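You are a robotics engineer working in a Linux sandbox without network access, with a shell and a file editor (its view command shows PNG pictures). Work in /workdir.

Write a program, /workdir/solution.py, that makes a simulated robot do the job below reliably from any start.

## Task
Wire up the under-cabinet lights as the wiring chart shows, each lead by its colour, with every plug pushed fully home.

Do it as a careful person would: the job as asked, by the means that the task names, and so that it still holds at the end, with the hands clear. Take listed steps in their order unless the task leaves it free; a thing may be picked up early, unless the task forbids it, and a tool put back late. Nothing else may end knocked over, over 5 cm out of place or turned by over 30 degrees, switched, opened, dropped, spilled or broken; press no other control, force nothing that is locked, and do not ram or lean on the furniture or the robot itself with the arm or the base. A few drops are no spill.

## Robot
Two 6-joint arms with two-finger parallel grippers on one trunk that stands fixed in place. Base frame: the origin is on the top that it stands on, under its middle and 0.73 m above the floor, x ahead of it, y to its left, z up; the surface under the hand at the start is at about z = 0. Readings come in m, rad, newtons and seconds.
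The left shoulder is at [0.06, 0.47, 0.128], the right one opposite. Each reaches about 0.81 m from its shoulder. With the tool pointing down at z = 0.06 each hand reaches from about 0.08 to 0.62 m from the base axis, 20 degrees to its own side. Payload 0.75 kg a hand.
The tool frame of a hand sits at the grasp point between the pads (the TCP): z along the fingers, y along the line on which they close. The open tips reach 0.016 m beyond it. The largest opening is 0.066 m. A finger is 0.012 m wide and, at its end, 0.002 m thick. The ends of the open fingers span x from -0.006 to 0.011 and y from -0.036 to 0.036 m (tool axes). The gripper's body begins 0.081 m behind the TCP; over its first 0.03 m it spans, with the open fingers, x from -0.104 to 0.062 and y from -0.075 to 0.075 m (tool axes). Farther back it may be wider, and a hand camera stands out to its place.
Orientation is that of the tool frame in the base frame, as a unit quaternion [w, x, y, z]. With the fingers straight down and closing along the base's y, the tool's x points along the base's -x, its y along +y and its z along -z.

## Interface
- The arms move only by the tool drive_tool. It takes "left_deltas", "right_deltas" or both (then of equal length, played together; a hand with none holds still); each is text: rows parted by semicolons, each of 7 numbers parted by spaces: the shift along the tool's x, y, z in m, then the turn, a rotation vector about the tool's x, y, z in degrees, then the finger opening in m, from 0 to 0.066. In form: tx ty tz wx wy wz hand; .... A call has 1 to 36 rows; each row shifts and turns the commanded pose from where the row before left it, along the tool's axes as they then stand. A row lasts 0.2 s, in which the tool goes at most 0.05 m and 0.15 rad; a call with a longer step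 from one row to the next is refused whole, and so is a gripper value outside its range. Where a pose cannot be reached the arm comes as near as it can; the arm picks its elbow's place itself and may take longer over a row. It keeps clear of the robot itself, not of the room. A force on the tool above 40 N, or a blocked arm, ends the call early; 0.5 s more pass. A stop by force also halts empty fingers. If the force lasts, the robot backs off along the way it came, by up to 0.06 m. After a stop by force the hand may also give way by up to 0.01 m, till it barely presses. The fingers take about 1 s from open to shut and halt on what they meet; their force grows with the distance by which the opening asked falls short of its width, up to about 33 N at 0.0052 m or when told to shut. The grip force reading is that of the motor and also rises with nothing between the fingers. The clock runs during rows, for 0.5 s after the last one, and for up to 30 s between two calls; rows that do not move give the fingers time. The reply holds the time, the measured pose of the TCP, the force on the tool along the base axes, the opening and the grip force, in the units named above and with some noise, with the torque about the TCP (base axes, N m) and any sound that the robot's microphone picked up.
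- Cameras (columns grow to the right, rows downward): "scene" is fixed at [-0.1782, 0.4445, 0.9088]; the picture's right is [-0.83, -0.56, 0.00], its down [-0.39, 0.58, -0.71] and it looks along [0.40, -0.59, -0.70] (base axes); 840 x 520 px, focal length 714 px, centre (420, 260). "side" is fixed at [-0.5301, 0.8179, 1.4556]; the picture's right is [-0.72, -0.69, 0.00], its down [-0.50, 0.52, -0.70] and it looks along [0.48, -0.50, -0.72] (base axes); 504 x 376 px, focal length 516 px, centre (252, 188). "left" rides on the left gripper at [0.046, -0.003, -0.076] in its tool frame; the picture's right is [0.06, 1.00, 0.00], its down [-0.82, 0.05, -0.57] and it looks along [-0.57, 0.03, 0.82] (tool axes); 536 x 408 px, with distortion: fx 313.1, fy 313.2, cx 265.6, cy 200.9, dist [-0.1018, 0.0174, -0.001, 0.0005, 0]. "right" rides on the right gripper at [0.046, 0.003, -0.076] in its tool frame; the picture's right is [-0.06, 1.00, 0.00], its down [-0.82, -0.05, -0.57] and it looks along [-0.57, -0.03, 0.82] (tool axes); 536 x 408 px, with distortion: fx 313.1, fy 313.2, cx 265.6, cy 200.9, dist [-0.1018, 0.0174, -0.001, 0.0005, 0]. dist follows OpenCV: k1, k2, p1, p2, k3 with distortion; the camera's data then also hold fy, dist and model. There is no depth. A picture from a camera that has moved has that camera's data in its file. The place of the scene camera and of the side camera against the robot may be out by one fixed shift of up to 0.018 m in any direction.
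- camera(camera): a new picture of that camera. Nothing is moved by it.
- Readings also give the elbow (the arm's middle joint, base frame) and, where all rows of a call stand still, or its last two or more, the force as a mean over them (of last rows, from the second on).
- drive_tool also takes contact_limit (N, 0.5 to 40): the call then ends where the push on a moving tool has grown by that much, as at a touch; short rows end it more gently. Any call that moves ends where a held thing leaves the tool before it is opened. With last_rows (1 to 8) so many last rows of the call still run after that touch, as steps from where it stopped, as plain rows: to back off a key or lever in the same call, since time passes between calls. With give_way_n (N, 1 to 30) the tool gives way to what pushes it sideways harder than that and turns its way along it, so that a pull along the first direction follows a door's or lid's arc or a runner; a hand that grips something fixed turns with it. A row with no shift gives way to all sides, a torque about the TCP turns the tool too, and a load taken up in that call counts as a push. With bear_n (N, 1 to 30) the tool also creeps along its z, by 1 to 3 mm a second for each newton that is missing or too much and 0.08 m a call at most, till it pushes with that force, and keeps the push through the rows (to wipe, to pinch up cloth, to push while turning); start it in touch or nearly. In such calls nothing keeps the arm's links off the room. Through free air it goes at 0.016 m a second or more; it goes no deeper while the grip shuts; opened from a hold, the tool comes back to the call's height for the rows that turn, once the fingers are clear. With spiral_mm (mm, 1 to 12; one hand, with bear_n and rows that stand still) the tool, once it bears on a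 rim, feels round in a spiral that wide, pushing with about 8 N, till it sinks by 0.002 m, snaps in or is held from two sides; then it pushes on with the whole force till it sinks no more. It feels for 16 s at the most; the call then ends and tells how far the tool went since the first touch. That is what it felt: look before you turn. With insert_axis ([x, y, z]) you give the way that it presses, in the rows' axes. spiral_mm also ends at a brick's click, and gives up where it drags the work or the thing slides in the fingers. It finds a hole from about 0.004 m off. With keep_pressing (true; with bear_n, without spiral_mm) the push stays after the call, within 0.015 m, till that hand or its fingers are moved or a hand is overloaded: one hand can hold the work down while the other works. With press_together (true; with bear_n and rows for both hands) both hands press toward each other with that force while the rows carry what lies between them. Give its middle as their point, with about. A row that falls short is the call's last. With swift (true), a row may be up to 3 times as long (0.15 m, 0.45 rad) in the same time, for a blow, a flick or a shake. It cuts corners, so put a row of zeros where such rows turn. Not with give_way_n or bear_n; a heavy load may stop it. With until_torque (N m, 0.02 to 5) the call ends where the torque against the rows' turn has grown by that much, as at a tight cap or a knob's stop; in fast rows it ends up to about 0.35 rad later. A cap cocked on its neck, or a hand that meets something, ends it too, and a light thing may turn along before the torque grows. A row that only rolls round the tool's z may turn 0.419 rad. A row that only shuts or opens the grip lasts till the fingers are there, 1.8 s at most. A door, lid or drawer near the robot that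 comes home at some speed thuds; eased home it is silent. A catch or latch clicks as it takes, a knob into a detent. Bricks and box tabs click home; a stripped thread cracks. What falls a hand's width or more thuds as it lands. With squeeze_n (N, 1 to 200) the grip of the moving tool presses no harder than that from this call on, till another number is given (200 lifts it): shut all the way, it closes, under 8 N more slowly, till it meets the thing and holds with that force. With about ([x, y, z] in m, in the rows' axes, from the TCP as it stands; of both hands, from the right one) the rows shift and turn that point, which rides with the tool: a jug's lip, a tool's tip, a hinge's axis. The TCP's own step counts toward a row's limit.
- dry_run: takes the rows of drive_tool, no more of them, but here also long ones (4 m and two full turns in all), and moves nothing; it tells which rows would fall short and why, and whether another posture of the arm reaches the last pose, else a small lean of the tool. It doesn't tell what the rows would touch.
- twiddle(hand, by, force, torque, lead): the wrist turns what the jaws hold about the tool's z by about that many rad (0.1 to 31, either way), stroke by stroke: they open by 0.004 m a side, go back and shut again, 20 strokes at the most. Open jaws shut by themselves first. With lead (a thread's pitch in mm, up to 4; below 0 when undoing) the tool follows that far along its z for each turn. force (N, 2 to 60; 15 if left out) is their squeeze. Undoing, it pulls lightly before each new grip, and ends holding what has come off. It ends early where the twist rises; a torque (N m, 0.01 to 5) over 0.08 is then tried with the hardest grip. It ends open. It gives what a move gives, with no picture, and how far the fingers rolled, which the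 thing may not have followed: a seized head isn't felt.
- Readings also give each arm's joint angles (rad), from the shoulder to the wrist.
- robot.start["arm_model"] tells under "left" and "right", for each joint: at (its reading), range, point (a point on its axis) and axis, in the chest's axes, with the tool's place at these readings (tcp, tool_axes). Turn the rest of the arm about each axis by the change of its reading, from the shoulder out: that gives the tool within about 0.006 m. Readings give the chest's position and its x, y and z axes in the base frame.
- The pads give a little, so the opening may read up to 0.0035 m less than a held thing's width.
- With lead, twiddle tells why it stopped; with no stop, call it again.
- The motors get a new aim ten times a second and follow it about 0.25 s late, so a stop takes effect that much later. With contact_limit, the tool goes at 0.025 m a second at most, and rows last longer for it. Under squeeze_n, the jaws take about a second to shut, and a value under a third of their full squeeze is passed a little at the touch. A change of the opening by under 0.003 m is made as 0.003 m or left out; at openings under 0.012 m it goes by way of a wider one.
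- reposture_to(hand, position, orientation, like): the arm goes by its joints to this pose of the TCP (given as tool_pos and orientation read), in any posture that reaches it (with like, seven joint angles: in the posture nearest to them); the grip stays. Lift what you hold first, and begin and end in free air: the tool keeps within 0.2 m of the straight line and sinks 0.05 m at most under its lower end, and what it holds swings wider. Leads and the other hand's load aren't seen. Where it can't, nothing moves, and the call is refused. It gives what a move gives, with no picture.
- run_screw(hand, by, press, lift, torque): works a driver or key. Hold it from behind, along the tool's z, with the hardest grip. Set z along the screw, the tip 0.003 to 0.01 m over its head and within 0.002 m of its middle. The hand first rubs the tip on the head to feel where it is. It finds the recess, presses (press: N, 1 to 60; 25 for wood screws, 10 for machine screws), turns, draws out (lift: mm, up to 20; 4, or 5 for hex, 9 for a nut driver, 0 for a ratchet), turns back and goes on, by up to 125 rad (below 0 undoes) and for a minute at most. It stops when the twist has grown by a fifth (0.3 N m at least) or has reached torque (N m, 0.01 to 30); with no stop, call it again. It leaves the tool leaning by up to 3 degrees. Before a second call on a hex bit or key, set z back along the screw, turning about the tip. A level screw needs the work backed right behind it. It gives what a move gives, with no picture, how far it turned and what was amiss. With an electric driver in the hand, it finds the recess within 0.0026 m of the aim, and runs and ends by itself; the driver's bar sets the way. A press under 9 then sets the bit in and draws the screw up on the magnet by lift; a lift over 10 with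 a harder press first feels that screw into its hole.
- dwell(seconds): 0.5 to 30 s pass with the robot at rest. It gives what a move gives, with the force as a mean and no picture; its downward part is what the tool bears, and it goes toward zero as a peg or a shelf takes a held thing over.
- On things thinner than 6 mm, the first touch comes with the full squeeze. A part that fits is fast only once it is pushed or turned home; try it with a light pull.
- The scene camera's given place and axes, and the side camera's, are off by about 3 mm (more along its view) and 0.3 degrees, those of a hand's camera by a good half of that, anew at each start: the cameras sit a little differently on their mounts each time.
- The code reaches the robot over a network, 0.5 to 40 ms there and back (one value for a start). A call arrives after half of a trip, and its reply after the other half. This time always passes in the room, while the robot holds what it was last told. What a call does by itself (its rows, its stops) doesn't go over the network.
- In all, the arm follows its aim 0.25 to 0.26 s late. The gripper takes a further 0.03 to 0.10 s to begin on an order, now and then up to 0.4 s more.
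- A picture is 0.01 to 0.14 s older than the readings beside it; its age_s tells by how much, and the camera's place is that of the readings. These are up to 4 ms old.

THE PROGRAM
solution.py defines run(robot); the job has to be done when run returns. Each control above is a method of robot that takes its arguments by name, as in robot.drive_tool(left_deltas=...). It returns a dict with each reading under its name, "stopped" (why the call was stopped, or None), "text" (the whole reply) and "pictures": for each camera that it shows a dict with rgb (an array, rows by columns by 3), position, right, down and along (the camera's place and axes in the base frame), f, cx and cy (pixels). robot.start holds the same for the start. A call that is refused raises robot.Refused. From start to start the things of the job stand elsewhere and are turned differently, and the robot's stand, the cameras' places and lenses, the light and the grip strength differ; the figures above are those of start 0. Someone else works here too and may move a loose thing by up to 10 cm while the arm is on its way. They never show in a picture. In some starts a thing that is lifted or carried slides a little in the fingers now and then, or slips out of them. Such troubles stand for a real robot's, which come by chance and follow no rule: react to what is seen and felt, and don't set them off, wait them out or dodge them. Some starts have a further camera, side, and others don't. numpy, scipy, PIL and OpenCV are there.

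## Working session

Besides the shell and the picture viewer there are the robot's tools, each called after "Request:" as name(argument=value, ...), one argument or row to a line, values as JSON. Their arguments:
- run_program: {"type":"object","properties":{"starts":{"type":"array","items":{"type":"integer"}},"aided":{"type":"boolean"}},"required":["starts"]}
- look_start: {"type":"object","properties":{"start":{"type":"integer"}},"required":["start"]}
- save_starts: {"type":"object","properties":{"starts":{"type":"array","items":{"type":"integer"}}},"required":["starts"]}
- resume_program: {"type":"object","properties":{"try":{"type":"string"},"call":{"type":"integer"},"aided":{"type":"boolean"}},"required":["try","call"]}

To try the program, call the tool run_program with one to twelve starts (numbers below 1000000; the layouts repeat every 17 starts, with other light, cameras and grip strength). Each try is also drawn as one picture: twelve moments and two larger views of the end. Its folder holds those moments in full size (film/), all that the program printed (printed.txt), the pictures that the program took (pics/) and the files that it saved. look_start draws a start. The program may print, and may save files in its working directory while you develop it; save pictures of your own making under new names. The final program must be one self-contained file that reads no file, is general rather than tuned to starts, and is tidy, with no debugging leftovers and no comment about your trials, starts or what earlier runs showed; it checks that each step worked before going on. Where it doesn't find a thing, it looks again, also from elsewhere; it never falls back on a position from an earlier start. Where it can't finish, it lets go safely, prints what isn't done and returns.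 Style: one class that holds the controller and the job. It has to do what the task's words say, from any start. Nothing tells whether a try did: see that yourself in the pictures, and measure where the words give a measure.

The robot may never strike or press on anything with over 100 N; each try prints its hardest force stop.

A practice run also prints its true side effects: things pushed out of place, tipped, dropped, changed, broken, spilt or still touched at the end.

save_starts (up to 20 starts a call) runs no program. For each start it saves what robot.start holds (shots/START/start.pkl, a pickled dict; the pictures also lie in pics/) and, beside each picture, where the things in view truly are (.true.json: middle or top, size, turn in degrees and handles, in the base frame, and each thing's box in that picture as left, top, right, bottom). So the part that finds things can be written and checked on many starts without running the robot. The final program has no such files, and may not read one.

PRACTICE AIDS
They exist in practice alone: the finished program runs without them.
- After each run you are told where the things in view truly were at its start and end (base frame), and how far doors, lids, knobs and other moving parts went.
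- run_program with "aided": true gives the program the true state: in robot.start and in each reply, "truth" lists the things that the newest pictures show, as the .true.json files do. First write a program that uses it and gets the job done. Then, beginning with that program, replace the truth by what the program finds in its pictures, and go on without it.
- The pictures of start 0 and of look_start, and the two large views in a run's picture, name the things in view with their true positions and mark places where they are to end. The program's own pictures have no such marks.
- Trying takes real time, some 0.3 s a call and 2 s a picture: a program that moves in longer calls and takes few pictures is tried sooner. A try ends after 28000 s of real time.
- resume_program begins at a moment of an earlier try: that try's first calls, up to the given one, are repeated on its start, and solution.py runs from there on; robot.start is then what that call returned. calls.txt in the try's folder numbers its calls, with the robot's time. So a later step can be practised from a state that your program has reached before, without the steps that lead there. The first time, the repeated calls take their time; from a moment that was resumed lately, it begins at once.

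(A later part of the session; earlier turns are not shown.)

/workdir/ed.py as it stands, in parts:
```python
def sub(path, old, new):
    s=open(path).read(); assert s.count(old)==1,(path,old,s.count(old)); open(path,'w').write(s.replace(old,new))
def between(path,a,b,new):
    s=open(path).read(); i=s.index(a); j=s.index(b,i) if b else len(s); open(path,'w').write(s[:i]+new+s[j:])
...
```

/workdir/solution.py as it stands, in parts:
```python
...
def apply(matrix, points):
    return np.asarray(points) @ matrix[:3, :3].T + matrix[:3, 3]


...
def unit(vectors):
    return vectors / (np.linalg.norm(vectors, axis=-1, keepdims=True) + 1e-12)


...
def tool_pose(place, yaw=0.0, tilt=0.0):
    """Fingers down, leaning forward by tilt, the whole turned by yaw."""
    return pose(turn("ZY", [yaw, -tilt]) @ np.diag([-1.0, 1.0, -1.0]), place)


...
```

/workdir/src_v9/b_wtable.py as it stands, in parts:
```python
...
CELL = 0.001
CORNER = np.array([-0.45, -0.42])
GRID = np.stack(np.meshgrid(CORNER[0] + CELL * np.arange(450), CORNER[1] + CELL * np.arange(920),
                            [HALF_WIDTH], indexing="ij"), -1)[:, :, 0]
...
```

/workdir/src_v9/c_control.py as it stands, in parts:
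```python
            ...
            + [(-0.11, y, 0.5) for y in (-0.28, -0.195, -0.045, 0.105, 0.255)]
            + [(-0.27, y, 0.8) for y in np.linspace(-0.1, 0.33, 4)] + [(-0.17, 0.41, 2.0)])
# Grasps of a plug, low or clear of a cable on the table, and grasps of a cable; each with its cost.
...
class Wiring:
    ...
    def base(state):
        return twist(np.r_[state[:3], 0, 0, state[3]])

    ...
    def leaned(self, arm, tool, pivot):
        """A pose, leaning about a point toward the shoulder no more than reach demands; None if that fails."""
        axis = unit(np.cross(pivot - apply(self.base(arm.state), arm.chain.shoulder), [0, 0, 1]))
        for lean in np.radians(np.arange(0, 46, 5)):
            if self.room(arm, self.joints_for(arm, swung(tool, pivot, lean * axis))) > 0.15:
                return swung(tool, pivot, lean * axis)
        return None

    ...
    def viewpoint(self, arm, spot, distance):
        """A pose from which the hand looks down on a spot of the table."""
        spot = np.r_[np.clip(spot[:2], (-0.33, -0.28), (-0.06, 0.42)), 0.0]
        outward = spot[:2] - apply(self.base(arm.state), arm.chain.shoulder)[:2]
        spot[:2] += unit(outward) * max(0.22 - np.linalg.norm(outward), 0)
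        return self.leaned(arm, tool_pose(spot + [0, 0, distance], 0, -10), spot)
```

```bash
cd /workdir && cat src/b_vision.py
```

```text
# ---------------------------------------------------------------- pictures

def make_view(picture):
    rgb = picture["rgb"].astype(np.float32)
    return Record(rgb=rgb, hidden=np.zeros(rgb.shape[:2], np.float32),
                  focal=np.array([picture["f"], picture.get("fy", picture["f"])]),
                  centre=np.array([picture["cx"], picture["cy"]]),
                  dist=np.array(picture.get("dist", np.zeros(5)), float),
                  given=pose(nearest_rotation([picture[k] for k in ("right", "down", "along")]),
                             picture["position"]))


def project(view, points):
    """Pixels of points given in the camera's frame."""
    flat = np.clip(points[..., :2] / np.maximum(points[..., 2:], 1e-3), -1.6, 1.6)
    x, y = flat[..., 0], flat[..., 1]
    k1, k2, p1, p2, k3 = view.dist
    r = x * x + y * y
    gain = 1 + r * (k1 + r * (k2 + r * k3))
    bent = np.stack([x * gain + 2 * p1 * x * y + p2 * (r + 2 * x * x),
                     y * gain + p1 * (r + 2 * y * y) + 2 * p2 * x * y], -1)
    return bent * view.focal + view.centre


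def sample(image, pixels):
    flat = pixels.reshape(-1, 2).astype(np.float32)
    padded = np.concatenate([flat, np.zeros((1024 - len(flat) % 1024, 2), np.float32)])
    values = cv2.remap(image, padded.reshape(-1, 1024, 2), None, cv2.INTER_LINEAR,
                       borderMode=cv2.BORDER_REPLICATE)
    return values.reshape((-1,) + image.shape[2:])[:len(flat)].reshape(pixels.shape[:-1] + image.shape[2:])


def visible(view, pixels):
    size = np.array(view.hidden.shape[::-1])
    return ((pixels > 1) & (pixels < size - 2)).all(-1) & (sample(view.hidden, pixels) < 0.5)


def disc(radius):
    return cv2.getStructuringElement(cv2.MORPH_ELLIPSE, (2 * radius + 1, 2 * radius + 1))


def finger_mask(view, mount, opening, margin):
    mask = np.zeros(view.hidden.shape, np.uint8)
    for side in (1, -1):
        corners = (FINGER + [0, opening / 2, 0]) * [1, side, 1]
        outline = np.linspace(corners, np.roll(corners, -1, 0), 8, axis=1).reshape(-1, 3)
        cv2.fillPoly(mask, [project(view, apply(inv(mount), outline)).round().astype(np.int32)], 1)
    return cv2.dilate(mask, disc(margin)).astype(np.float32)


def first_hit(solid, eye, points):
    """Which of the solid's boxes the rays through the points meet first; -1 for none."""
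    rays = points - eye
    rays = np.where(np.abs(rays) < 1e-9, 1e-9, rays)[:, None]
    near, far = (solid.lo - eye) / rays, (solid.hi - eye) / rays
    enter, leave = np.minimum(near, far).max(2), np.maximum(near, far).min(2)
    depth = np.where((enter < leave) & (enter > 0), enter, np.inf)
    return np.where(np.isfinite(depth.min(1)), depth.argmin(1), -1)


def contour(solid, eye, step):
    """Points on the outlines of rounded boxes, with their tangents, normals and box numbers."""
    found = []
    for part, (lo, hi, radius) in enumerate(zip(solid.lo, solid.hi, solid.radius)):
        middle, half = (lo + hi) / 2, (hi - lo) / 2
        for axis in range(3):
            tangent = np.eye(3)[axis]
            count = int(2 * (half[axis] - 0.7 * radius - 0.001) / step) + 1
            along = (np.arange(count) - (count - 1) / 2) * step
            for signs in ((1, 1), (1, -1), (-1, 1), (-1, -1)):
                outward = np.roll((0,) + signs, axis)
                if (outward * (eye - middle) > half).sum() != 1:
                    continue
                points = middle + outward * (half - radius) + along[:, None] * tangent
                normals = unit(np.cross(tangent, points - eye))
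                normals *= np.sign(normals @ outward)[:, None]
                found.append(np.column_stack([points + radius * normals, np.tile(tangent, (count, 1)),
                                              normals, np.full(count, part)]))
    found = np.concatenate(found)
    return found[:, :3], found[:, 3:6], found[:, 6:9], found[:, 9].astype(int)


def parabola_peak(before, at, after):
    return np.clip(0.5 * (before - after) / np.minimum(before - 2 * at + after, -1e-9), -1, 1)


def match_edges(view, seen, points, tangents, normals, hues, reach, weight, either=False):
    """Look along each normal for the fall of its hue, or for either a fall or a rise.

    Gives rows of (point, pixel found, direction in the picture, weight); the weight is zero
    where an edge that should be in view was not found."""
    local = apply(seen, points)
    pixels = project(view, local)
    along = project(view, apply(seen, points + 1e-3 * tangents)) - pixels
    usable = (np.linalg.norm(along, axis=1) > 0.25) & (local[:, 2] > 0.04)
    along = unit(along)
    across = along[:, ::-1] * [-1, 1]
    outward = project(view, apply(seen, points + 1e-3 * normals)) - pixels
    across *= np.sign((across * outward).sum(1))[:, None]
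    steps = np.arange(-reach - 3, reach + 3.1, 0.5)
    lines = pixels[:, None] + across[:, None] * steps[:, None]
    usable &= visible(view, lines[:, 2:-2:2]).all(1)
    colours = sum(sample(view.rgb, lines + side * along[:, None]) for side in (-1.5, 0, 1.5)) / 3
    profile = (colours * hues[:, None]).sum(2)
    fall = -2 * ndimage.gaussian_filter1d(profile, 1.5, axis=1, order=1)[:, 5:-5]
    steps = steps[5:-5]
    row = np.arange(len(points))
    merit = fall
    if either:
        fall = np.abs(fall)
        merit = np.minimum(fall, 8) + 0.1 * fall
    best = (merit * (1 - 0.4 * (steps / reach) ** 2))[:, 1:-1].argmax(1) + 1
    before, at, after = (fall[row, best + k] for k in (-1, 0, 1))
    good = (at > 2.5) & (at >= 0.97 * np.maximum(before, after))
    offsets = steps[best] + 0.5 * parabola_peak(before, at, after)
    weights = weight * good * np.clip(at / 15, 0, 1)
    return np.column_stack([points, pixels + offsets[:, None] * across, across, weights])[usable]


def correlate(patch, weight, model):
    """The normalised correlation with the model over the unhidden part, at each offset."""
    def total(image, kernel):
        return cv2.matchTemplate(image, kernel, cv2.TM_CCORR)

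    patch, model, ones = weight * (patch - patch.mean()), model - model.mean(), np.ones_like(model)
    count = total(weight, ones) + 1e-3
    a, b = total(patch, ones), total(weight, model)
    spreads = (total(patch * patch, ones) - a * a / count) * (total(weight, model * model) - b * b / count)
    score = (total(patch, model) - a * b / count) / np.sqrt(np.maximum(spreads, 1.0))
    return score, count / model.size


def match_socket(view, seen, centre, reach):
    """The pixel of an empty socket's middle, or None."""
    pixel = project(view, apply(seen, centre))
    per_mm = project(view, apply(seen, centre + 1e-3 * np.eye(3)[1:])) - pixel
    coarsest = np.linalg.svd(per_mm)[1][1]
    if coarsest < 0.55 or np.abs(pixel - view.centre).max() > view.centre[0]:
        return None
    cell, half = 0.00025, 22
    slack = int(reach / coarsest * 1e-3 / cell) + 3
    y, z = np.meshgrid(*[np.arange(-half - slack, half + slack + 1) * cell] * 2)
    pixels = project(view, apply(seen, centre + np.stack([0 * y, y, z], -1)))
    radius = np.hypot(y, z)[slack:-slack, slack:-slack]
    face = RAIL.colour[first_hit(RAIL, centre - [0.1, 0, 0], centre[None])[0]].mean()
    model = np.where(radius < HOLE_RADIUS, 8, np.where(radius < RING_RADIUS, 140, face))
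    blur = 0.8e-3 / cell / np.linalg.norm(per_mm, axis=1)[::-1]
    model = ndimage.gaussian_filter(model.astype(np.float32), blur, mode="nearest")
    score, shown = correlate(sample(view.rgb, pixels).mean(2), visible(view, pixels).astype(np.float32), model)
    score[shown < 0.35] = 0
    row, column = np.add(np.unravel_index(score[1:-1, 1:-1].argmax(), (2 * slack - 1,) * 2), 1)
    if score[row, column] < 0.8 or score[row - 1:row + 2, column - 1:column + 2].min() <= 0:
        return None
    offset = np.array([0, column - slack + parabola_peak(*score[row, column - 1:column + 2]),
                       row - slack + parabola_peak(*score[row - 1:row + 2, column])]) * cell
    return project(view, apply(seen, centre + offset))


def match_rail(view, seen, reach, empty):
    """Matches for the outlines of the rail and its devices, and for the empty sockets."""
    eye = inv(seen)[:3, 3]
    points, tangents, normals, parts = contour(RAIL, eye, 0.005)
    behind = first_hit(RAIL, eye, points + 0.002 * normals)
    contrast = RAIL.colour[parts] - np.vstack([RAIL.colour, TABLE])[behind]
    keep = ((first_hit(RAIL, eye, points - 0.001 * normals) == parts)
            & (first_hit(RAIL, eye, points + 0.004 * normals) == behind)
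            & (np.linalg.norm(contrast, axis=1) > 50)
            & ~((behind < 0) & (RAIL.colour[parts, 2] > 90)))
    rows = [match_edges(view, seen, points[keep], tangents[keep], normals[keep],
                        unit(contrast[keep]), min(reach, 8), 0.8 if reach < 8 else 0.05)]
    for name in empty:
        pixel = match_socket(view, seen, SOCKETS[name], reach + 1)
        if pixel is not None:
            rows.append([np.r_[SOCKETS[name], pixel, direction, 15.0] for direction in np.eye(2)])
    return np.concatenate(rows)


def match_plug(view, seen, reach, colour):
    """Matches for the outline of a plug's body and strain relief, and for the top of its rear face."""
    eye = inv(seen)[:3, 3]
    points, tangents, normals, _ = contour(BODY, eye, 0.0012)
    relief = plug_outlines(view, seen)[1]
    pixels = project(view, apply(seen, points))
    keep = np.array([cv2.pointPolygonTest(relief, tuple(p), True) < -2 for p in pixels])
    parts = [(points[keep], tangents[keep], normals[keep])]
    (x0, r0), (x1, r1) = RELIEF
    share = np.linspace(0.1, 0.9, 7)[:, None]
    for side in (1, -1):
        normal = side * unit(np.cross([1, 0, 0], eye))
        points = (x0 + share * (x1 - x0)) * np.array([1, 0, 0]) + (r0 + share * (r1 - r0)) * normal
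        points = points[first_hit(BODY, eye, points + 0.001 * normal) < 0]
        tangent = unit(np.array([x1 - x0, 0, 0]) + (r1 - r0) * normal)
        parts.append((points, np.tile(tangent, (len(points), 1)), np.tile(normal, (len(points), 1))))
    points, tangents, normals = (np.concatenate(column) for column in zip(*parts))
    rows = match_edges(view, seen, points, tangents, normals, np.tile(HUES[colour], (len(points), 1)), reach, 2.0,
                       either=colour == "black")
    if unit(eye - CREASE[0])[0] > -0.3:
        return rows
    tangents, normals, hues = np.tile([[(0, 1, 0)], [(0, 0, -1)], [(0.6, 0.6, 0.6)]], (1, len(CREASE), 1))
    return np.concatenate([rows, match_edges(view, seen, CREASE, tangents, normals, hues, reach, 2.0)])


def match_fingers(view, seen, reach, opening):
    """Matches for the edges of both fingers near their ends."""
    parts = []
    for first, last, normal, share in ((1, 0, (1, 0, 0), np.linspace(0.03, 0.6, 16)),
                                       (2, 3, (0, -1, 0), np.linspace(0.15, 0.85, 6)),
                                       (3, 4, (0, -1, 0), np.linspace(0.03, 0.55, 14))):
        edge = FINGER[last] - FINGER[first]
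        points = FINGER[first] + [0, opening / 2, 0] + share[:, None] * edge
        parts += [np.stack(np.broadcast_arrays(points, unit(edge), normal)) * [1, side, 1] for side in (1, -1)]
    points, tangents, normals = np.concatenate(parts, axis=1)
    return match_edges(view, seen, points, tangents, normals, np.tile(HUES["black"], (len(points), 1)), reach, 1.0)


def plug_outlines(view, seen):
    """The convex outlines in the picture of a plug's body, strain relief, cable end and pin."""
    return [cv2.convexHull(project(view, apply(seen, part)).astype(np.float32)) for part in PLUG_PARTS]


def hide_plug(view, seen, margin):
    mask = np.zeros(view.hidden.shape, np.uint8)
    for outline in plug_outlines(view, seen):
        cv2.fillConvexPoly(mask, outline.round().astype(np.int32), 1)
    view.hidden = np.maximum(view.hidden, cv2.dilate(mask, disc(margin)))


def fit_from(start, view, model, mean, covariance, matcher, reaches):
    precision = np.linalg.inv(covariance)
    state = np.array(start, float)
    for reach in reaches:
        seen = model(state)
        rows = matcher(seen, reach)
        points, pixels, directions, weights = rows[:, :3], rows[:, 3:5], rows[:, 5:7], rows[:, 7]

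        def misses(at):
            return ((project(view, apply(at, points)) - pixels) * directions).sum(1)

        slope = (jacobian(lambda v: misses(seen @ twist(v)), np.zeros(6))
                 @ jacobian(lambda s: untwist(inv(seen) @ model(s)), state))
        for scale in (reach / 2, reach / 4, reach / 6, reach / 8):
            miss = misses(model(state))
            weighted = slope.T * weights / (1 + (miss / max(scale, 0.6)) ** 2)
            information = weighted @ slope + precision
            state = state - np.linalg.solve(information, weighted @ miss + precision @ (state - mean))
    agree = (np.abs(misses(model(state))) < 1.0) & (weights > 0)
    support, surprise = weights[agree].sum(), np.sqrt((state - mean) @ precision @ (state - mean))
    return Record(state=state, covariance=np.linalg.inv(information), share=agree.sum() / max(len(rows), 1),
                  support=support, surprise=surprise, merit=support - surprise ** 2)


def fit(view, model, mean, covariance, matcher, reaches, starts):
    """Fit a state to a picture, against its prior: the best fit from any of the starts.

    model(state) is the thing's pose in the camera's frame, and matcher(pose, reach) gives
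    the matches near that pose."""
    return max((fit_from(start, view, model, mean, covariance, matcher, reaches) for start in starts),
               key=lambda each: each.merit)


def fit_plug(view, seen, colour, spread, reaches, starts=(np.zeros(6),)):
    """Fit a plug near the pose at which the camera should see it."""
    return fit(view, lambda state: seen @ twist(state), np.zeros(6), np.diag(spread ** 2),
               lambda at, reach: match_plug(view, at, reach, colour), reaches, starts)


def state_for(model, seen, mean, covariance):
    """The likeliest state that gives a pose."""
    state = mean
    for _ in range(3):
        slope = jacobian(lambda s: untwist(inv(seen) @ model(s)), state)
        miss = untwist(inv(seen) @ model(state)) + slope @ (mean - state)
        state = mean - covariance @ slope.T @ np.linalg.solve(slope @ covariance @ slope.T + 1e-8 * np.eye(6), miss)
    return state


def rail_likeness(view, candidates, blur):
    """How well the picture's colours agree with the rail at each of the candidate poses."""
    seen = candidates[len(candidates) // 2]
    ys = np.arange(-0.36, 0.40, 0.008)
    section = ([(x, 0.0) for x in (-0.02, -0.01, 0.02, 0.05)] + [(0.0, z) for z in (0.005, 0.015, 0.035)]
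               + [(x, 0.044) for x in (0.008, 0.02, 0.035)])
    points = np.array([(x, y, z) for x, z in section for y in ys])
    parts = first_hit(RAIL, inv(seen)[:3, 3], points)
    local = apply(seen, points)
    keep = ((parts >= 0) | (points[:, 0] < 0)) & (np.abs(local[:, :2]).max(1) < 1.1 * local[:, 2])
    keep = np.random.default_rng(0).permutation(np.flatnonzero(keep))[:400]
    mix = np.array([[0.33, 2.5], [0.33, 0.0], [0.33, -2.5]], np.float32)
    expected = np.vstack([RAIL.colour, TABLE])[parts[keep]] @ mix
    image = cv2.GaussianBlur(view.rgb, (0, 0), blur) @ mix
    scores = []
    for batch in np.array_split(candidates, len(candidates) // 2000 + 1):
        pixels = project(view, points[keep] @ batch[:, :3, :3].transpose(0, 2, 1) + batch[:, None, :3, 3])
        weight = visible(view, pixels)[..., None]
        count = weight.sum(1, keepdims=True) + 1e-6
        a, b = ((v - (v * weight).sum(1, keepdims=True) / count) * weight
                for v in (sample(image, pixels), expected))
        score = (a * b).sum((1, 2)) / np.sqrt((a * a).sum((1, 2)) * (b * b).sum((1, 2)) + 1e-6)
        scores.append(score * np.minimum(count[:, 0, 0] / (0.5 * len(keep) + 1), 1))
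    return np.concatenate(scores)


def search_rail(view, candidates_at, middle, span, counts, blur):
    """A coarse-to-fine grid search for the rail over three numbers."""
    span = np.array(span, float)
    for _ in range(3):
        axes = [m + np.linspace(-s, s, n) for m, s, n in zip(middle, span, counts)]
        grid = np.stack(np.meshgrid(*axes), -1).reshape(-1, 3)
        scores = rail_likeness(view, candidates_at(grid), blur)
        middle = grid[scores.argmax()]
        span, counts, blur = 3 * span / (np.array(counts) - 1), (7, 7, 7), max(blur / 2, 1)
    return candidates_at(middle[None])[0], scores.max()


def poses(rotations, places):
    matrices = np.tile(np.eye(4), (len(rotations), 1, 1))
    matrices[:, :3, :3], matrices[:, :3, 3] = rotations, places
    return matrices


def find_rail_on_table(view):
    """The rail's pose in the base frame, roughly, from a fixed camera."""
    def candidates_at(grid):
        return inv(view.given) @ poses(turn("z", grid[:, 2:]), grid * [1, 1, 0])

    seen, score = search_rail(view, candidates_at, (0.48, 0.0, 0.0), (0.15, 0.42, 20), (21, 43, 11), 4)
    return view.given @ seen, score


def aim_at_rail(view, seen):
    """The rail's pose in a hand's camera, allowing for an error in the camera's aim."""
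    def candidates_at(grid):
        return poses(Rotation.from_rotvec(grid, degrees=True).as_matrix(), 0) @ seen

    return search_rail(view, candidates_at, (0, 0, 0), (12, 12, 12), (15, 15, 9), 3)[0]
```

```bash
cd /workdir && ls runs/022_start306 runs/022_start306/film | head -60; cat maps2.py; cat pv.py
```

```text
runs/022_start306:
calls.txt
calls_000.pkl
calls_001.pkl
calls_002.pkl
calls_003.pkl
calls_004.pkl
calls_005.pkl
calls_006.pkl
calls_007.pkl
calls_008.pkl
calls_009.pkl
calls_010.pkl
calls_011.pkl
calls_012.pkl
calls_013.pkl
calls_014.pkl
calls_015.pkl
calls_016.pkl
calls_017.pkl
calls_018.pkl
calls_019.pkl
calls_020.pkl
calls_021.pkl
calls_022.pkl
calls_023.pkl
calls_024.pkl
calls_025.pkl
calls_026.pkl
calls_027.pkl
calls_028.pkl
calls_029.pkl
calls_030.pkl
calls_031.pkl
calls_032.pkl
calls_033.pkl
calls_034.pkl
calls_035.pkl
calls_036.pkl
calls_037.pkl
film
film.png
log.txt
map_0017_s.png
map_0022_d.png
map_0082_s.png
map_0084_d.png
map_0087_d.png
map_0154_s.png
map_0157_d.png
map_0223_s.png
map_0266_d.png
map_0268_d.png
map_0315_s.png
map_0390_s.png
map_0463_s.png
map_0538_s.png
map_0611_s.png
map_0614_d.png
map_0689_s.png
# maps2.py scale cols RUN:a:b ... : sheet of the survey maps
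import glob,cv2,numpy as np,sys
sc=float(sys.argv[1]); c=int(sys.argv[2]); ims=[]
for spec in sys.argv[3:]:
    r,a,b=spec.split(':')
    for f in sorted(glob.glob(f'runs/{r}/map_*_s.png')):
        if int(a)<=int(f.split('_')[-2])<=int(b):
            im=cv2.resize(cv2.imread(f)[:440,110:830],None,fx=sc,fy=sc,interpolation=cv2.INTER_AREA); cv2.putText(im,r[-3:]+' '+f[-10:-6],(5,im.shape[0]-5),0,.5,(0,255,255),1); im[-1]=im[:,-1:][0]=0; ims.append(im)
while len(ims)%c: ims.append(0*ims[0])
cv2.imwrite('v/s.png',np.vstack([np.hstack(ims[i:i+c]) for i in range(0,len(ims),c)]))
# python3 pv.py RUN "range(a,b)" scale cols [crop]
from lib import *
L=calls(sys.argv[1]); sel=eval(sys.argv[2]); sc=float(sys.argv[3]); cols=int(sys.argv[4]); crop=eval(sys.argv[5]) if len(sys.argv)>5 else None
I=[i for i in sel if 0<i<len(L) and L[i][0]=='camera']; print(I)
sheet([pic(L,i,sc,crop) for i in I],cols=cols)
```

```bash
cd /workdir && ls runs/022_start306/film; python3 -c "
import cv2,numpy as np
ims=[cv2.imread(f'runs/022_start306/map_{n}.png') for n in ('0082_s','0087_d','0154_s','1034_s')]
ims=[cv2.resize(i,None,fx=.75,fy=.75,interpolation=cv2.INTER_AREA) for i in ims if i is not None]
cv2.imwrite('v/s.png',np.vstack([np.hstack(ims[:2]),np.hstack(ims[2:4])]))"
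```

```text
00_0s.png
01_80s.png
02_188s.png
03_377s.png
04_731s.png
05_994s.png
06_1364s.png
07_1867s.png
08_2552s.png
09_2981s.png
10_3478s.png
11_3836s.png
```

View /workdir/v/s.png

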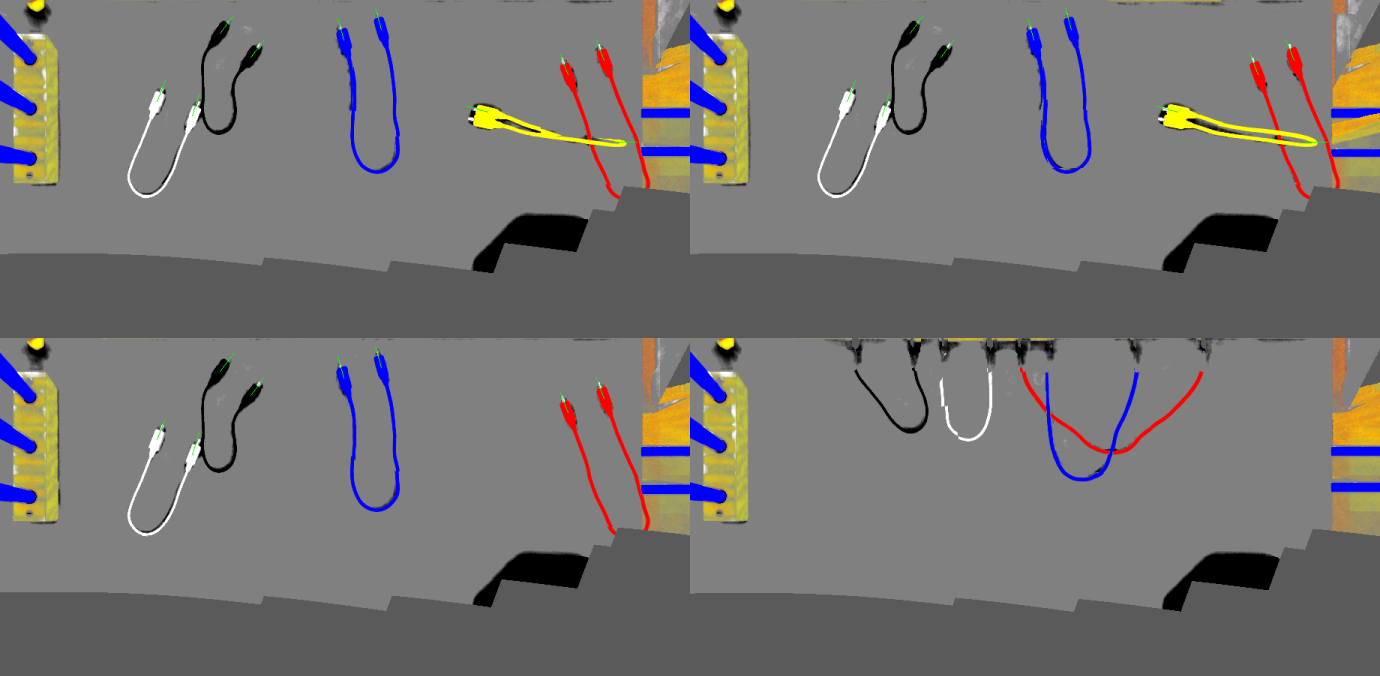

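```bash
cd /workdir && grep -nE "CHOOSE|PLAN|DRAW|TROUBLE|FAULT|SNAG|HIDDEN|END" runs/022_start319/log.txt | cut -c1-170 | grep -B6 -A6 "cannot get there"; cat dev/full.py | head -90; cat ed.py; grep -n "out of reach" runs/022_start319/calls.txt | cut -c1-400 | head
```

```text
415:396 CHOOSE yellow (-206,-86,-27) splitter C
418:398 PLAN yellow (-206,-86,-27) right tilt 25 [-4.0 0.0 13.1] cost 0.1 crowd 0.1 0/1 0/1 0/0 0/1 0/0
425:405 DRAW yellow (-206,-86,-27) cable 243 ideal 191 [-374.8 -36.2 16.0] -> [-375.9 -37.6 16.0] right tilt 0 [3.7 0.0 10.0] cost 0.2 crowd 0.2
473:454 CHOOSE yellow (-217,-142,-21) pantry light
476:456 PLAN yellow (-217,-141,-21) right tilt 15 [-1.6 0.0 12.7] cost 0.4 crowd 0.0 0/0 0/0 0/0 0/0 0/0
480:458 PLAN yellow (-217,-141,-22) right tilt 20 [0.2 0.0 12.9] cost 0.3 crowd 0.0 0/0 0/0 0/0 0/0 0/0
485:461 TROUBLE in follow the hand cannot get there
500:474 CHOOSE blue (-197,-24,-3) sink light
509:483 DRAW yellow (-206,-78,-24) cable 243 ideal 191 [-374.4 -39.4 15.8] -> [-264.5 -176.8 15.8] right tilt -14 [5.8 -2.7 9.8] cost 1.2 crowd 0.1
570:545 CHOOSE blue (-196,-24,-3) sink light
573:547 PLAN blue (-197,-24,-3) right tilt 25 [-4.0 0.0 13.1] cost 0.1 crowd 0.0 0/0 0/0 0/0 0/0 0/0
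577:549 PLAN blue (-196,-24,-5) right tilt 25 [-4.0 0.0 13.1] cost 0.1 crowd 0.0 0/0 0/0 0/0 0/0 0/0
586:558 FAULT loosen [-173.8 -21.7 67.7]

import functools, traceback, os, re
FITS=[]; PF=[]; VIEWS=open('views.pkl','wb')
_fit=fit; _fit_plug=fit_plug
def fit(*a,**k):
    r=_fit(*a,**k); FITS.append(r); del FITS[:-5]; return r
def fit_plug(*a,**k):
    r=_fit_plug(*a,**k); PF.append(r); return r
def mm(v): return '['+' '.join('%.1f'%(x*1e3) for x in v)+']'
def dg(v): return '['+' '.join('%.1f'%x for x in np.degrees(v))+']'
def ps(P): return '(%.0f,%.0f,%.0f)'%(P[0,3]*1e3,P[1,3]*1e3,heading(P))
def fs(f): return '%s %s sh %.2f sup %.0f'%(mm(f.state[:3]),dg(f.state[3:]),f.share,f.support)
def wrap(name,before=None,after=None):
    f=getattr(Wiring,name)
    @functools.wraps(f)
    def g(s,*a,**k):
        if before: before(s,*a,**k)
        try: o=f(s,*a,**k)
        except RuntimeError as e:
            if not hasattr(e,'said'): say(s.robot.n,'TROUBLE in',name,e); e.said=1
            raise
        if after: after(s,o,*a,**k)
        return o
    setattr(Wiring,name,g)
def a_look(s,v,arm):
    x=FITS[-1]; t=''
    if arm.held:
        t=' held '+' | '.join(fs(h) for h in PF)
        if getattr(s,'sock',None): t+=' tip '+mm(s.tip(arm,s.sock))+' ang '+dg(untwist(s.tool(arm)@arm.held.pose)[3:])
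    del PF[:]
    say(s.robot.n,'  look',arm.name[0],int(v.located),'sh %.2f sup %.0f sur %.1f'%(x.share,x.support,x.surprise)+t)
    pickle.dump((s.robot.n,Record(pose=v.pose,mount=s.mount(arm),tool=s.tool(arm),base=s.base(arm.state),filled=set(s.filled),gap=arm.gap,arm=arm.name,held=arm.held and Record(**vars(arm.held)),sock=getattr(s,'sock',None))),VIEWS); VIEWS.flush()
wrap('look',lambda s,a:PF.clear(),a_look)
def a_move(s,o,arm,*T,**k):
    say(s.robot.n,'  move',arm.name[0],'to',mm(T[-1][:3,3]),'err',mm((s.tool(arm)-T[-1])[:3,3]),'F',arm.force,'gap %.4f'%arm.gap,'sag',mm(arm.sag))
wrap('move',after=a_move)
def a_follow(s,o,arm,*a,**k):
    if getattr(s,'hauling',0): say(s.robot.n,'  haul',mm(s.tool(arm)[:3,3]),'lag',mm(backward(arm.chain,arm.command)-arm.joints),'F',arm.force,'gap %.4f'%arm.gap)
wrap('follow',after=a_follow)
wrap('haul',lambda s,*a:setattr(s,'hauling',1),lambda s,o,*a:(setattr(s,'hauling',0),o or say(s.robot.n,'SNAG'),len(a)==4 and not a[0].held and (say(s.robot.n,'TOP'),s.robot.camera(camera='scene'))))
def a_drive(s,o,arm,*a,**k):
    if getattr(s,'pushing',None) and arm.held: say(s.robot.n,'  push',o or '','tip',mm(s.tip(arm,s.sock)),'ang',dg(untwist(s.tool(arm)@arm.held.pose)[3:]),'cmd',mm((arm.command-arm.read)[:3,3]),'F',arm.force,'gap %.4f'%arm.gap)
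wrap('drive',after=a_drive)
wrap('push',lambda s,*a:setattr(s,'pushing',1),lambda s,o,*a:(setattr(s,'pushing',0),say(s.robot.n,'PUSHED',a[1],a[1] in s.home)))
def mosaic(s,tag):
    t=s.table; im=np.full(t.taken.shape+(3,),128,np.float32); im[~np.isfinite(t.distance)]=90
    for c,rgb in dict(red=(0,0,255),blue=(255,0,0),yellow=(0,255,255),white=(255,255,255),black=(0,0,0)).items():
        a=t.leads[c][...,None]; im=im*(1-a)+a*np.array(rgb)
    im=np.ascontiguousarray(im.clip(0,255).astype(np.uint8))
    for p in s.loose:
        a,b=cells(apply(p.pose,[(0,0,0),(0.03,0,0)])).round().astype(int); cv2.line(im,tuple(a.tolist()),tuple(b.tolist()),(0,255,0),1)
    cv2.imwrite('map_%04d_%s.png'%(s.robot.n,tag),im[::-1,::-1])
wrap('survey',after=lambda s,o:(mosaic(s,'s'),say(s.robot.n,'SURVEY',' '.join('%s%s%.2f'%(p.colour[:3],ps(p.pose),p.score) for p in sorted(s.loose,key=lambda p:p.colour)))))
wrap('choose',after=lambda s,o:(setattr(s,'sock',None),o[0] and say(s.robot.n,'CHOOSE',o[0].colour,ps(o[0].pose),o[1])))
def ws(w): return 'none' if w.cost==np.inf else '%s tilt %.0f %s cost %.1f crowd %.1f'%(w.arm.name,np.degrees(np.arcsin(w.hold[0,2])),mm(w.hold[:3,3]),w.cost,w.crowding)
wrap('way_to_socket',after=lambda s,w,plug,*a:say(s.robot.n,'PLAN',plug.colour,ps(plug.pose),ws(w),' '.join('%.0f/%.0f'%(100*a,100*b) for a,b in plug.clutter.values())))
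wrap('way_to_shift',after=lambda s,w,plugs,cable,ideal:(mosaic(s,'d'),say(s.robot.n,'DRAW',plugs[0].colour,ps(plugs[0].pose),'cable %d ideal %.0f'%(23+4*len(cable),ideal*1e3),*((mm(w.start[:3,3]),'->',mm(w.end[:3,3]),ws(w)) if w else ('TROUBLE impossible',)))))
wrap('restate_command',after=lambda s,o,a:say(s.robot.n,'RESYNC'))
wrap('measure_lying',after=lambda s,o,arm,plug,first:say(s.robot.n,'  lying',ps(plug.pose),'z %.1f'%(plug.pose[2,3]*1e3),' | '.join(fs(h) for h in PF)))
wrap('check_socket',after=lambda s,o,arm,sock:say(s.robot.n,'DEPTH',sock,(lambda f:'%.1f sh %.2f sup %.0f'%(10+f.state[0]*1e3,f.share,f.support))(PF[-1]),'home' if sock in s.home else 'SHORT' if sock in s.filled else 'EMPTY'))
wrap('plug_in',lambda s,arm,sock,*a:setattr(s,'sock',sock))
wrap('press_home',lambda s,sock:(setattr(s,'sock',sock),say(s.robot.n,'PRESS',sock)))
def dump(s):
    s.hauling=s.pushing=0
    pickle.dump({k:v for k,v in vars(s).items() if k not in('robot','now','table')},open('state_%d.pkl'%s.robot.n,'wb'))
wrap('next_step',dump)
wrap('hidden_plug',after=lambda s,o:say(s.robot.n,'HIDDEN',o.colour,ps(o.pose)))
for n in ('pinch_cable','wire_one','pick','look_closely','shift_clear','let_go','next_step'): wrap(n)
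def run(robot):
    r=Logger(robot); t=time.process_time()
    number=int(re.findall(r'start(\d+)',os.getcwd())[-1])
    if os.path.exists('/workdir/dev/variant.py') or 'variant' in globals(): globals().get('variant',lambda n:None)(number)
    w=Wiring(r)
    try: w.run()
    except Exception: say(traceback.format_exc()); print(traceback.format_exc()[-200:])
    r.camera(camera='scene')
    say('END',len(w.home),len(w.filled),'calls',r.n,'clock',w.now['clock'],'cpu %.0f'%(time.process_time()-t))
def sub(path, old, new):
    s=open(path).read(); assert s.count(old)==1,(path,old,s.count(old)); open(path,'w').write(s.replace(old,new))
def between(path,a,b,new):
    s=open(path).read(); i=s.index(a); j=s.index(b,i) if b else len(s); open(path,'w').write(s[:i]+new+s[j:])
A,B,T,C,D='src/a_geom.py','src/b_vision.py','src/b_wtable.py','src/c_control.py','src/d_job.py'
```

```bash
cd /workdir && python3 - <<'E'
from ed import *
sub(T,"CORNER = np.array([-0.45, -0.42])","CORNER = np.array([-0.5, -0.42])")
sub(T,"CELL * np.arange(450)","CELL * np.arange(500)")
sub(C,"for y in np.linspace(-0.1, 0.33, 4)] + [(-0.17, 0.41, 2.0)])","for y in np.linspace(-0.1, 0.33, 4)] + [(-0.41, -0.01, 1.5), (-0.17, 0.41, 2.0)])")
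sub(C,"np.clip(spot[:2], (-0.33, -0.28), (-0.06, 0.42))","np.clip(spot[:2], (-0.41 if -0.14 < spot[1] < 0.06 else -0.33, -0.28), (-0.06, 0.42))")
E
grep -n "def viewpoint" -A8 src/c_control.py; grep -n "STATIONS = " -A4 src/c_control.py
```

```text
362:    def viewpoint(self, arm, spot, distance):
363-        """A pose from which the hand looks down on a spot of the table."""
364-        spot = np.r_[np.clip(spot[:2], (-0.41 if -0.14 < spot[1] < 0.06 else -0.33, -0.28), (-0.06, 0.42)), 0.0]
365-        outward = spot[:2] - apply(self.base(arm.state), arm.chain.shoulder)[:2]
366-        spot[:2] += unit(outward) * max(0.22 - np.linalg.norm(outward), 0)
367-        return self.leaned(arm, tool_pose(spot + [0, 0, distance], 0, -10), spot)
26:STATIONS = ([(-0.19, y, 0.0) for y in np.linspace(-0.27, 0.33, 5)]
27-            + [(-0.11, y, 0.5) for y in (-0.28, -0.195, -0.045, 0.105, 0.255)]
28-            + [(-0.27, y, 0.8) for y in np.linspace(-0.1, 0.33, 4)] + [(-0.41, -0.01, 1.5), (-0.17, 0.41, 2.0)])
29-# Grasps of a plug, low or clear of a cable on the table, and grasps of a cable; each with its cost.
30-PLUG_GRASPS = [Record(hold=grasp(tilt, along, 0.0045 if high else 0.001), along=along, high=high,
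```

```bash
cd /workdir && python3 - <<'E'
from ed import *
between(C,"    def viewpoint(self, arm, spot, distance):",None,'''    def viewpoint(self, arm, spot, distance):
        """A pose from which the hand looks down on a spot of the table, clear of the trunk and of its shoulder."""
        spot = np.r_[np.clip(spot[:2], (-0.39, -0.28), (-0.06, 0.42)), 0.0]
        for part, least in ((np.zeros(3), 0.18), (arm.chain.shoulder, 0.22)):
            outward = (spot - apply(self.base(arm.state), part))[:2]
            spot[:2] += unit(outward) * max(least - np.linalg.norm(outward), 0)
        return self.leaned(arm, tool_pose(spot + [0, 0, distance], 0, -10), spot)
''')
sub(C,"(-0.41, -0.01, 1.5)","(-0.39, -0.01, 1.5)")
E
tail -c 300 src/c_control.py | cat -A | tail -3; head -3 src/d_job.py | cat -A; python3 build.py; awk 'length>120{print FILENAME": "FNR": "length}' solution.py; python3 -m pyflakes solution.py 2>&1 | head; python3 build.py dev/faults.py
```

```text
            outward = (spot - apply(self.base(arm.state), part))[:2]$
            spot[:2] += unit(outward) * max(least - np.linalg.norm(outward), 0)$
        return self.leaned(arm, tool_pose(spot + [0, 0, distance], 0, -10), spot)$
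$
    def survey(self):$
        """Find the loose plugs, looking first where they were last seen."""$
python3.13: No module named pyflakes
```

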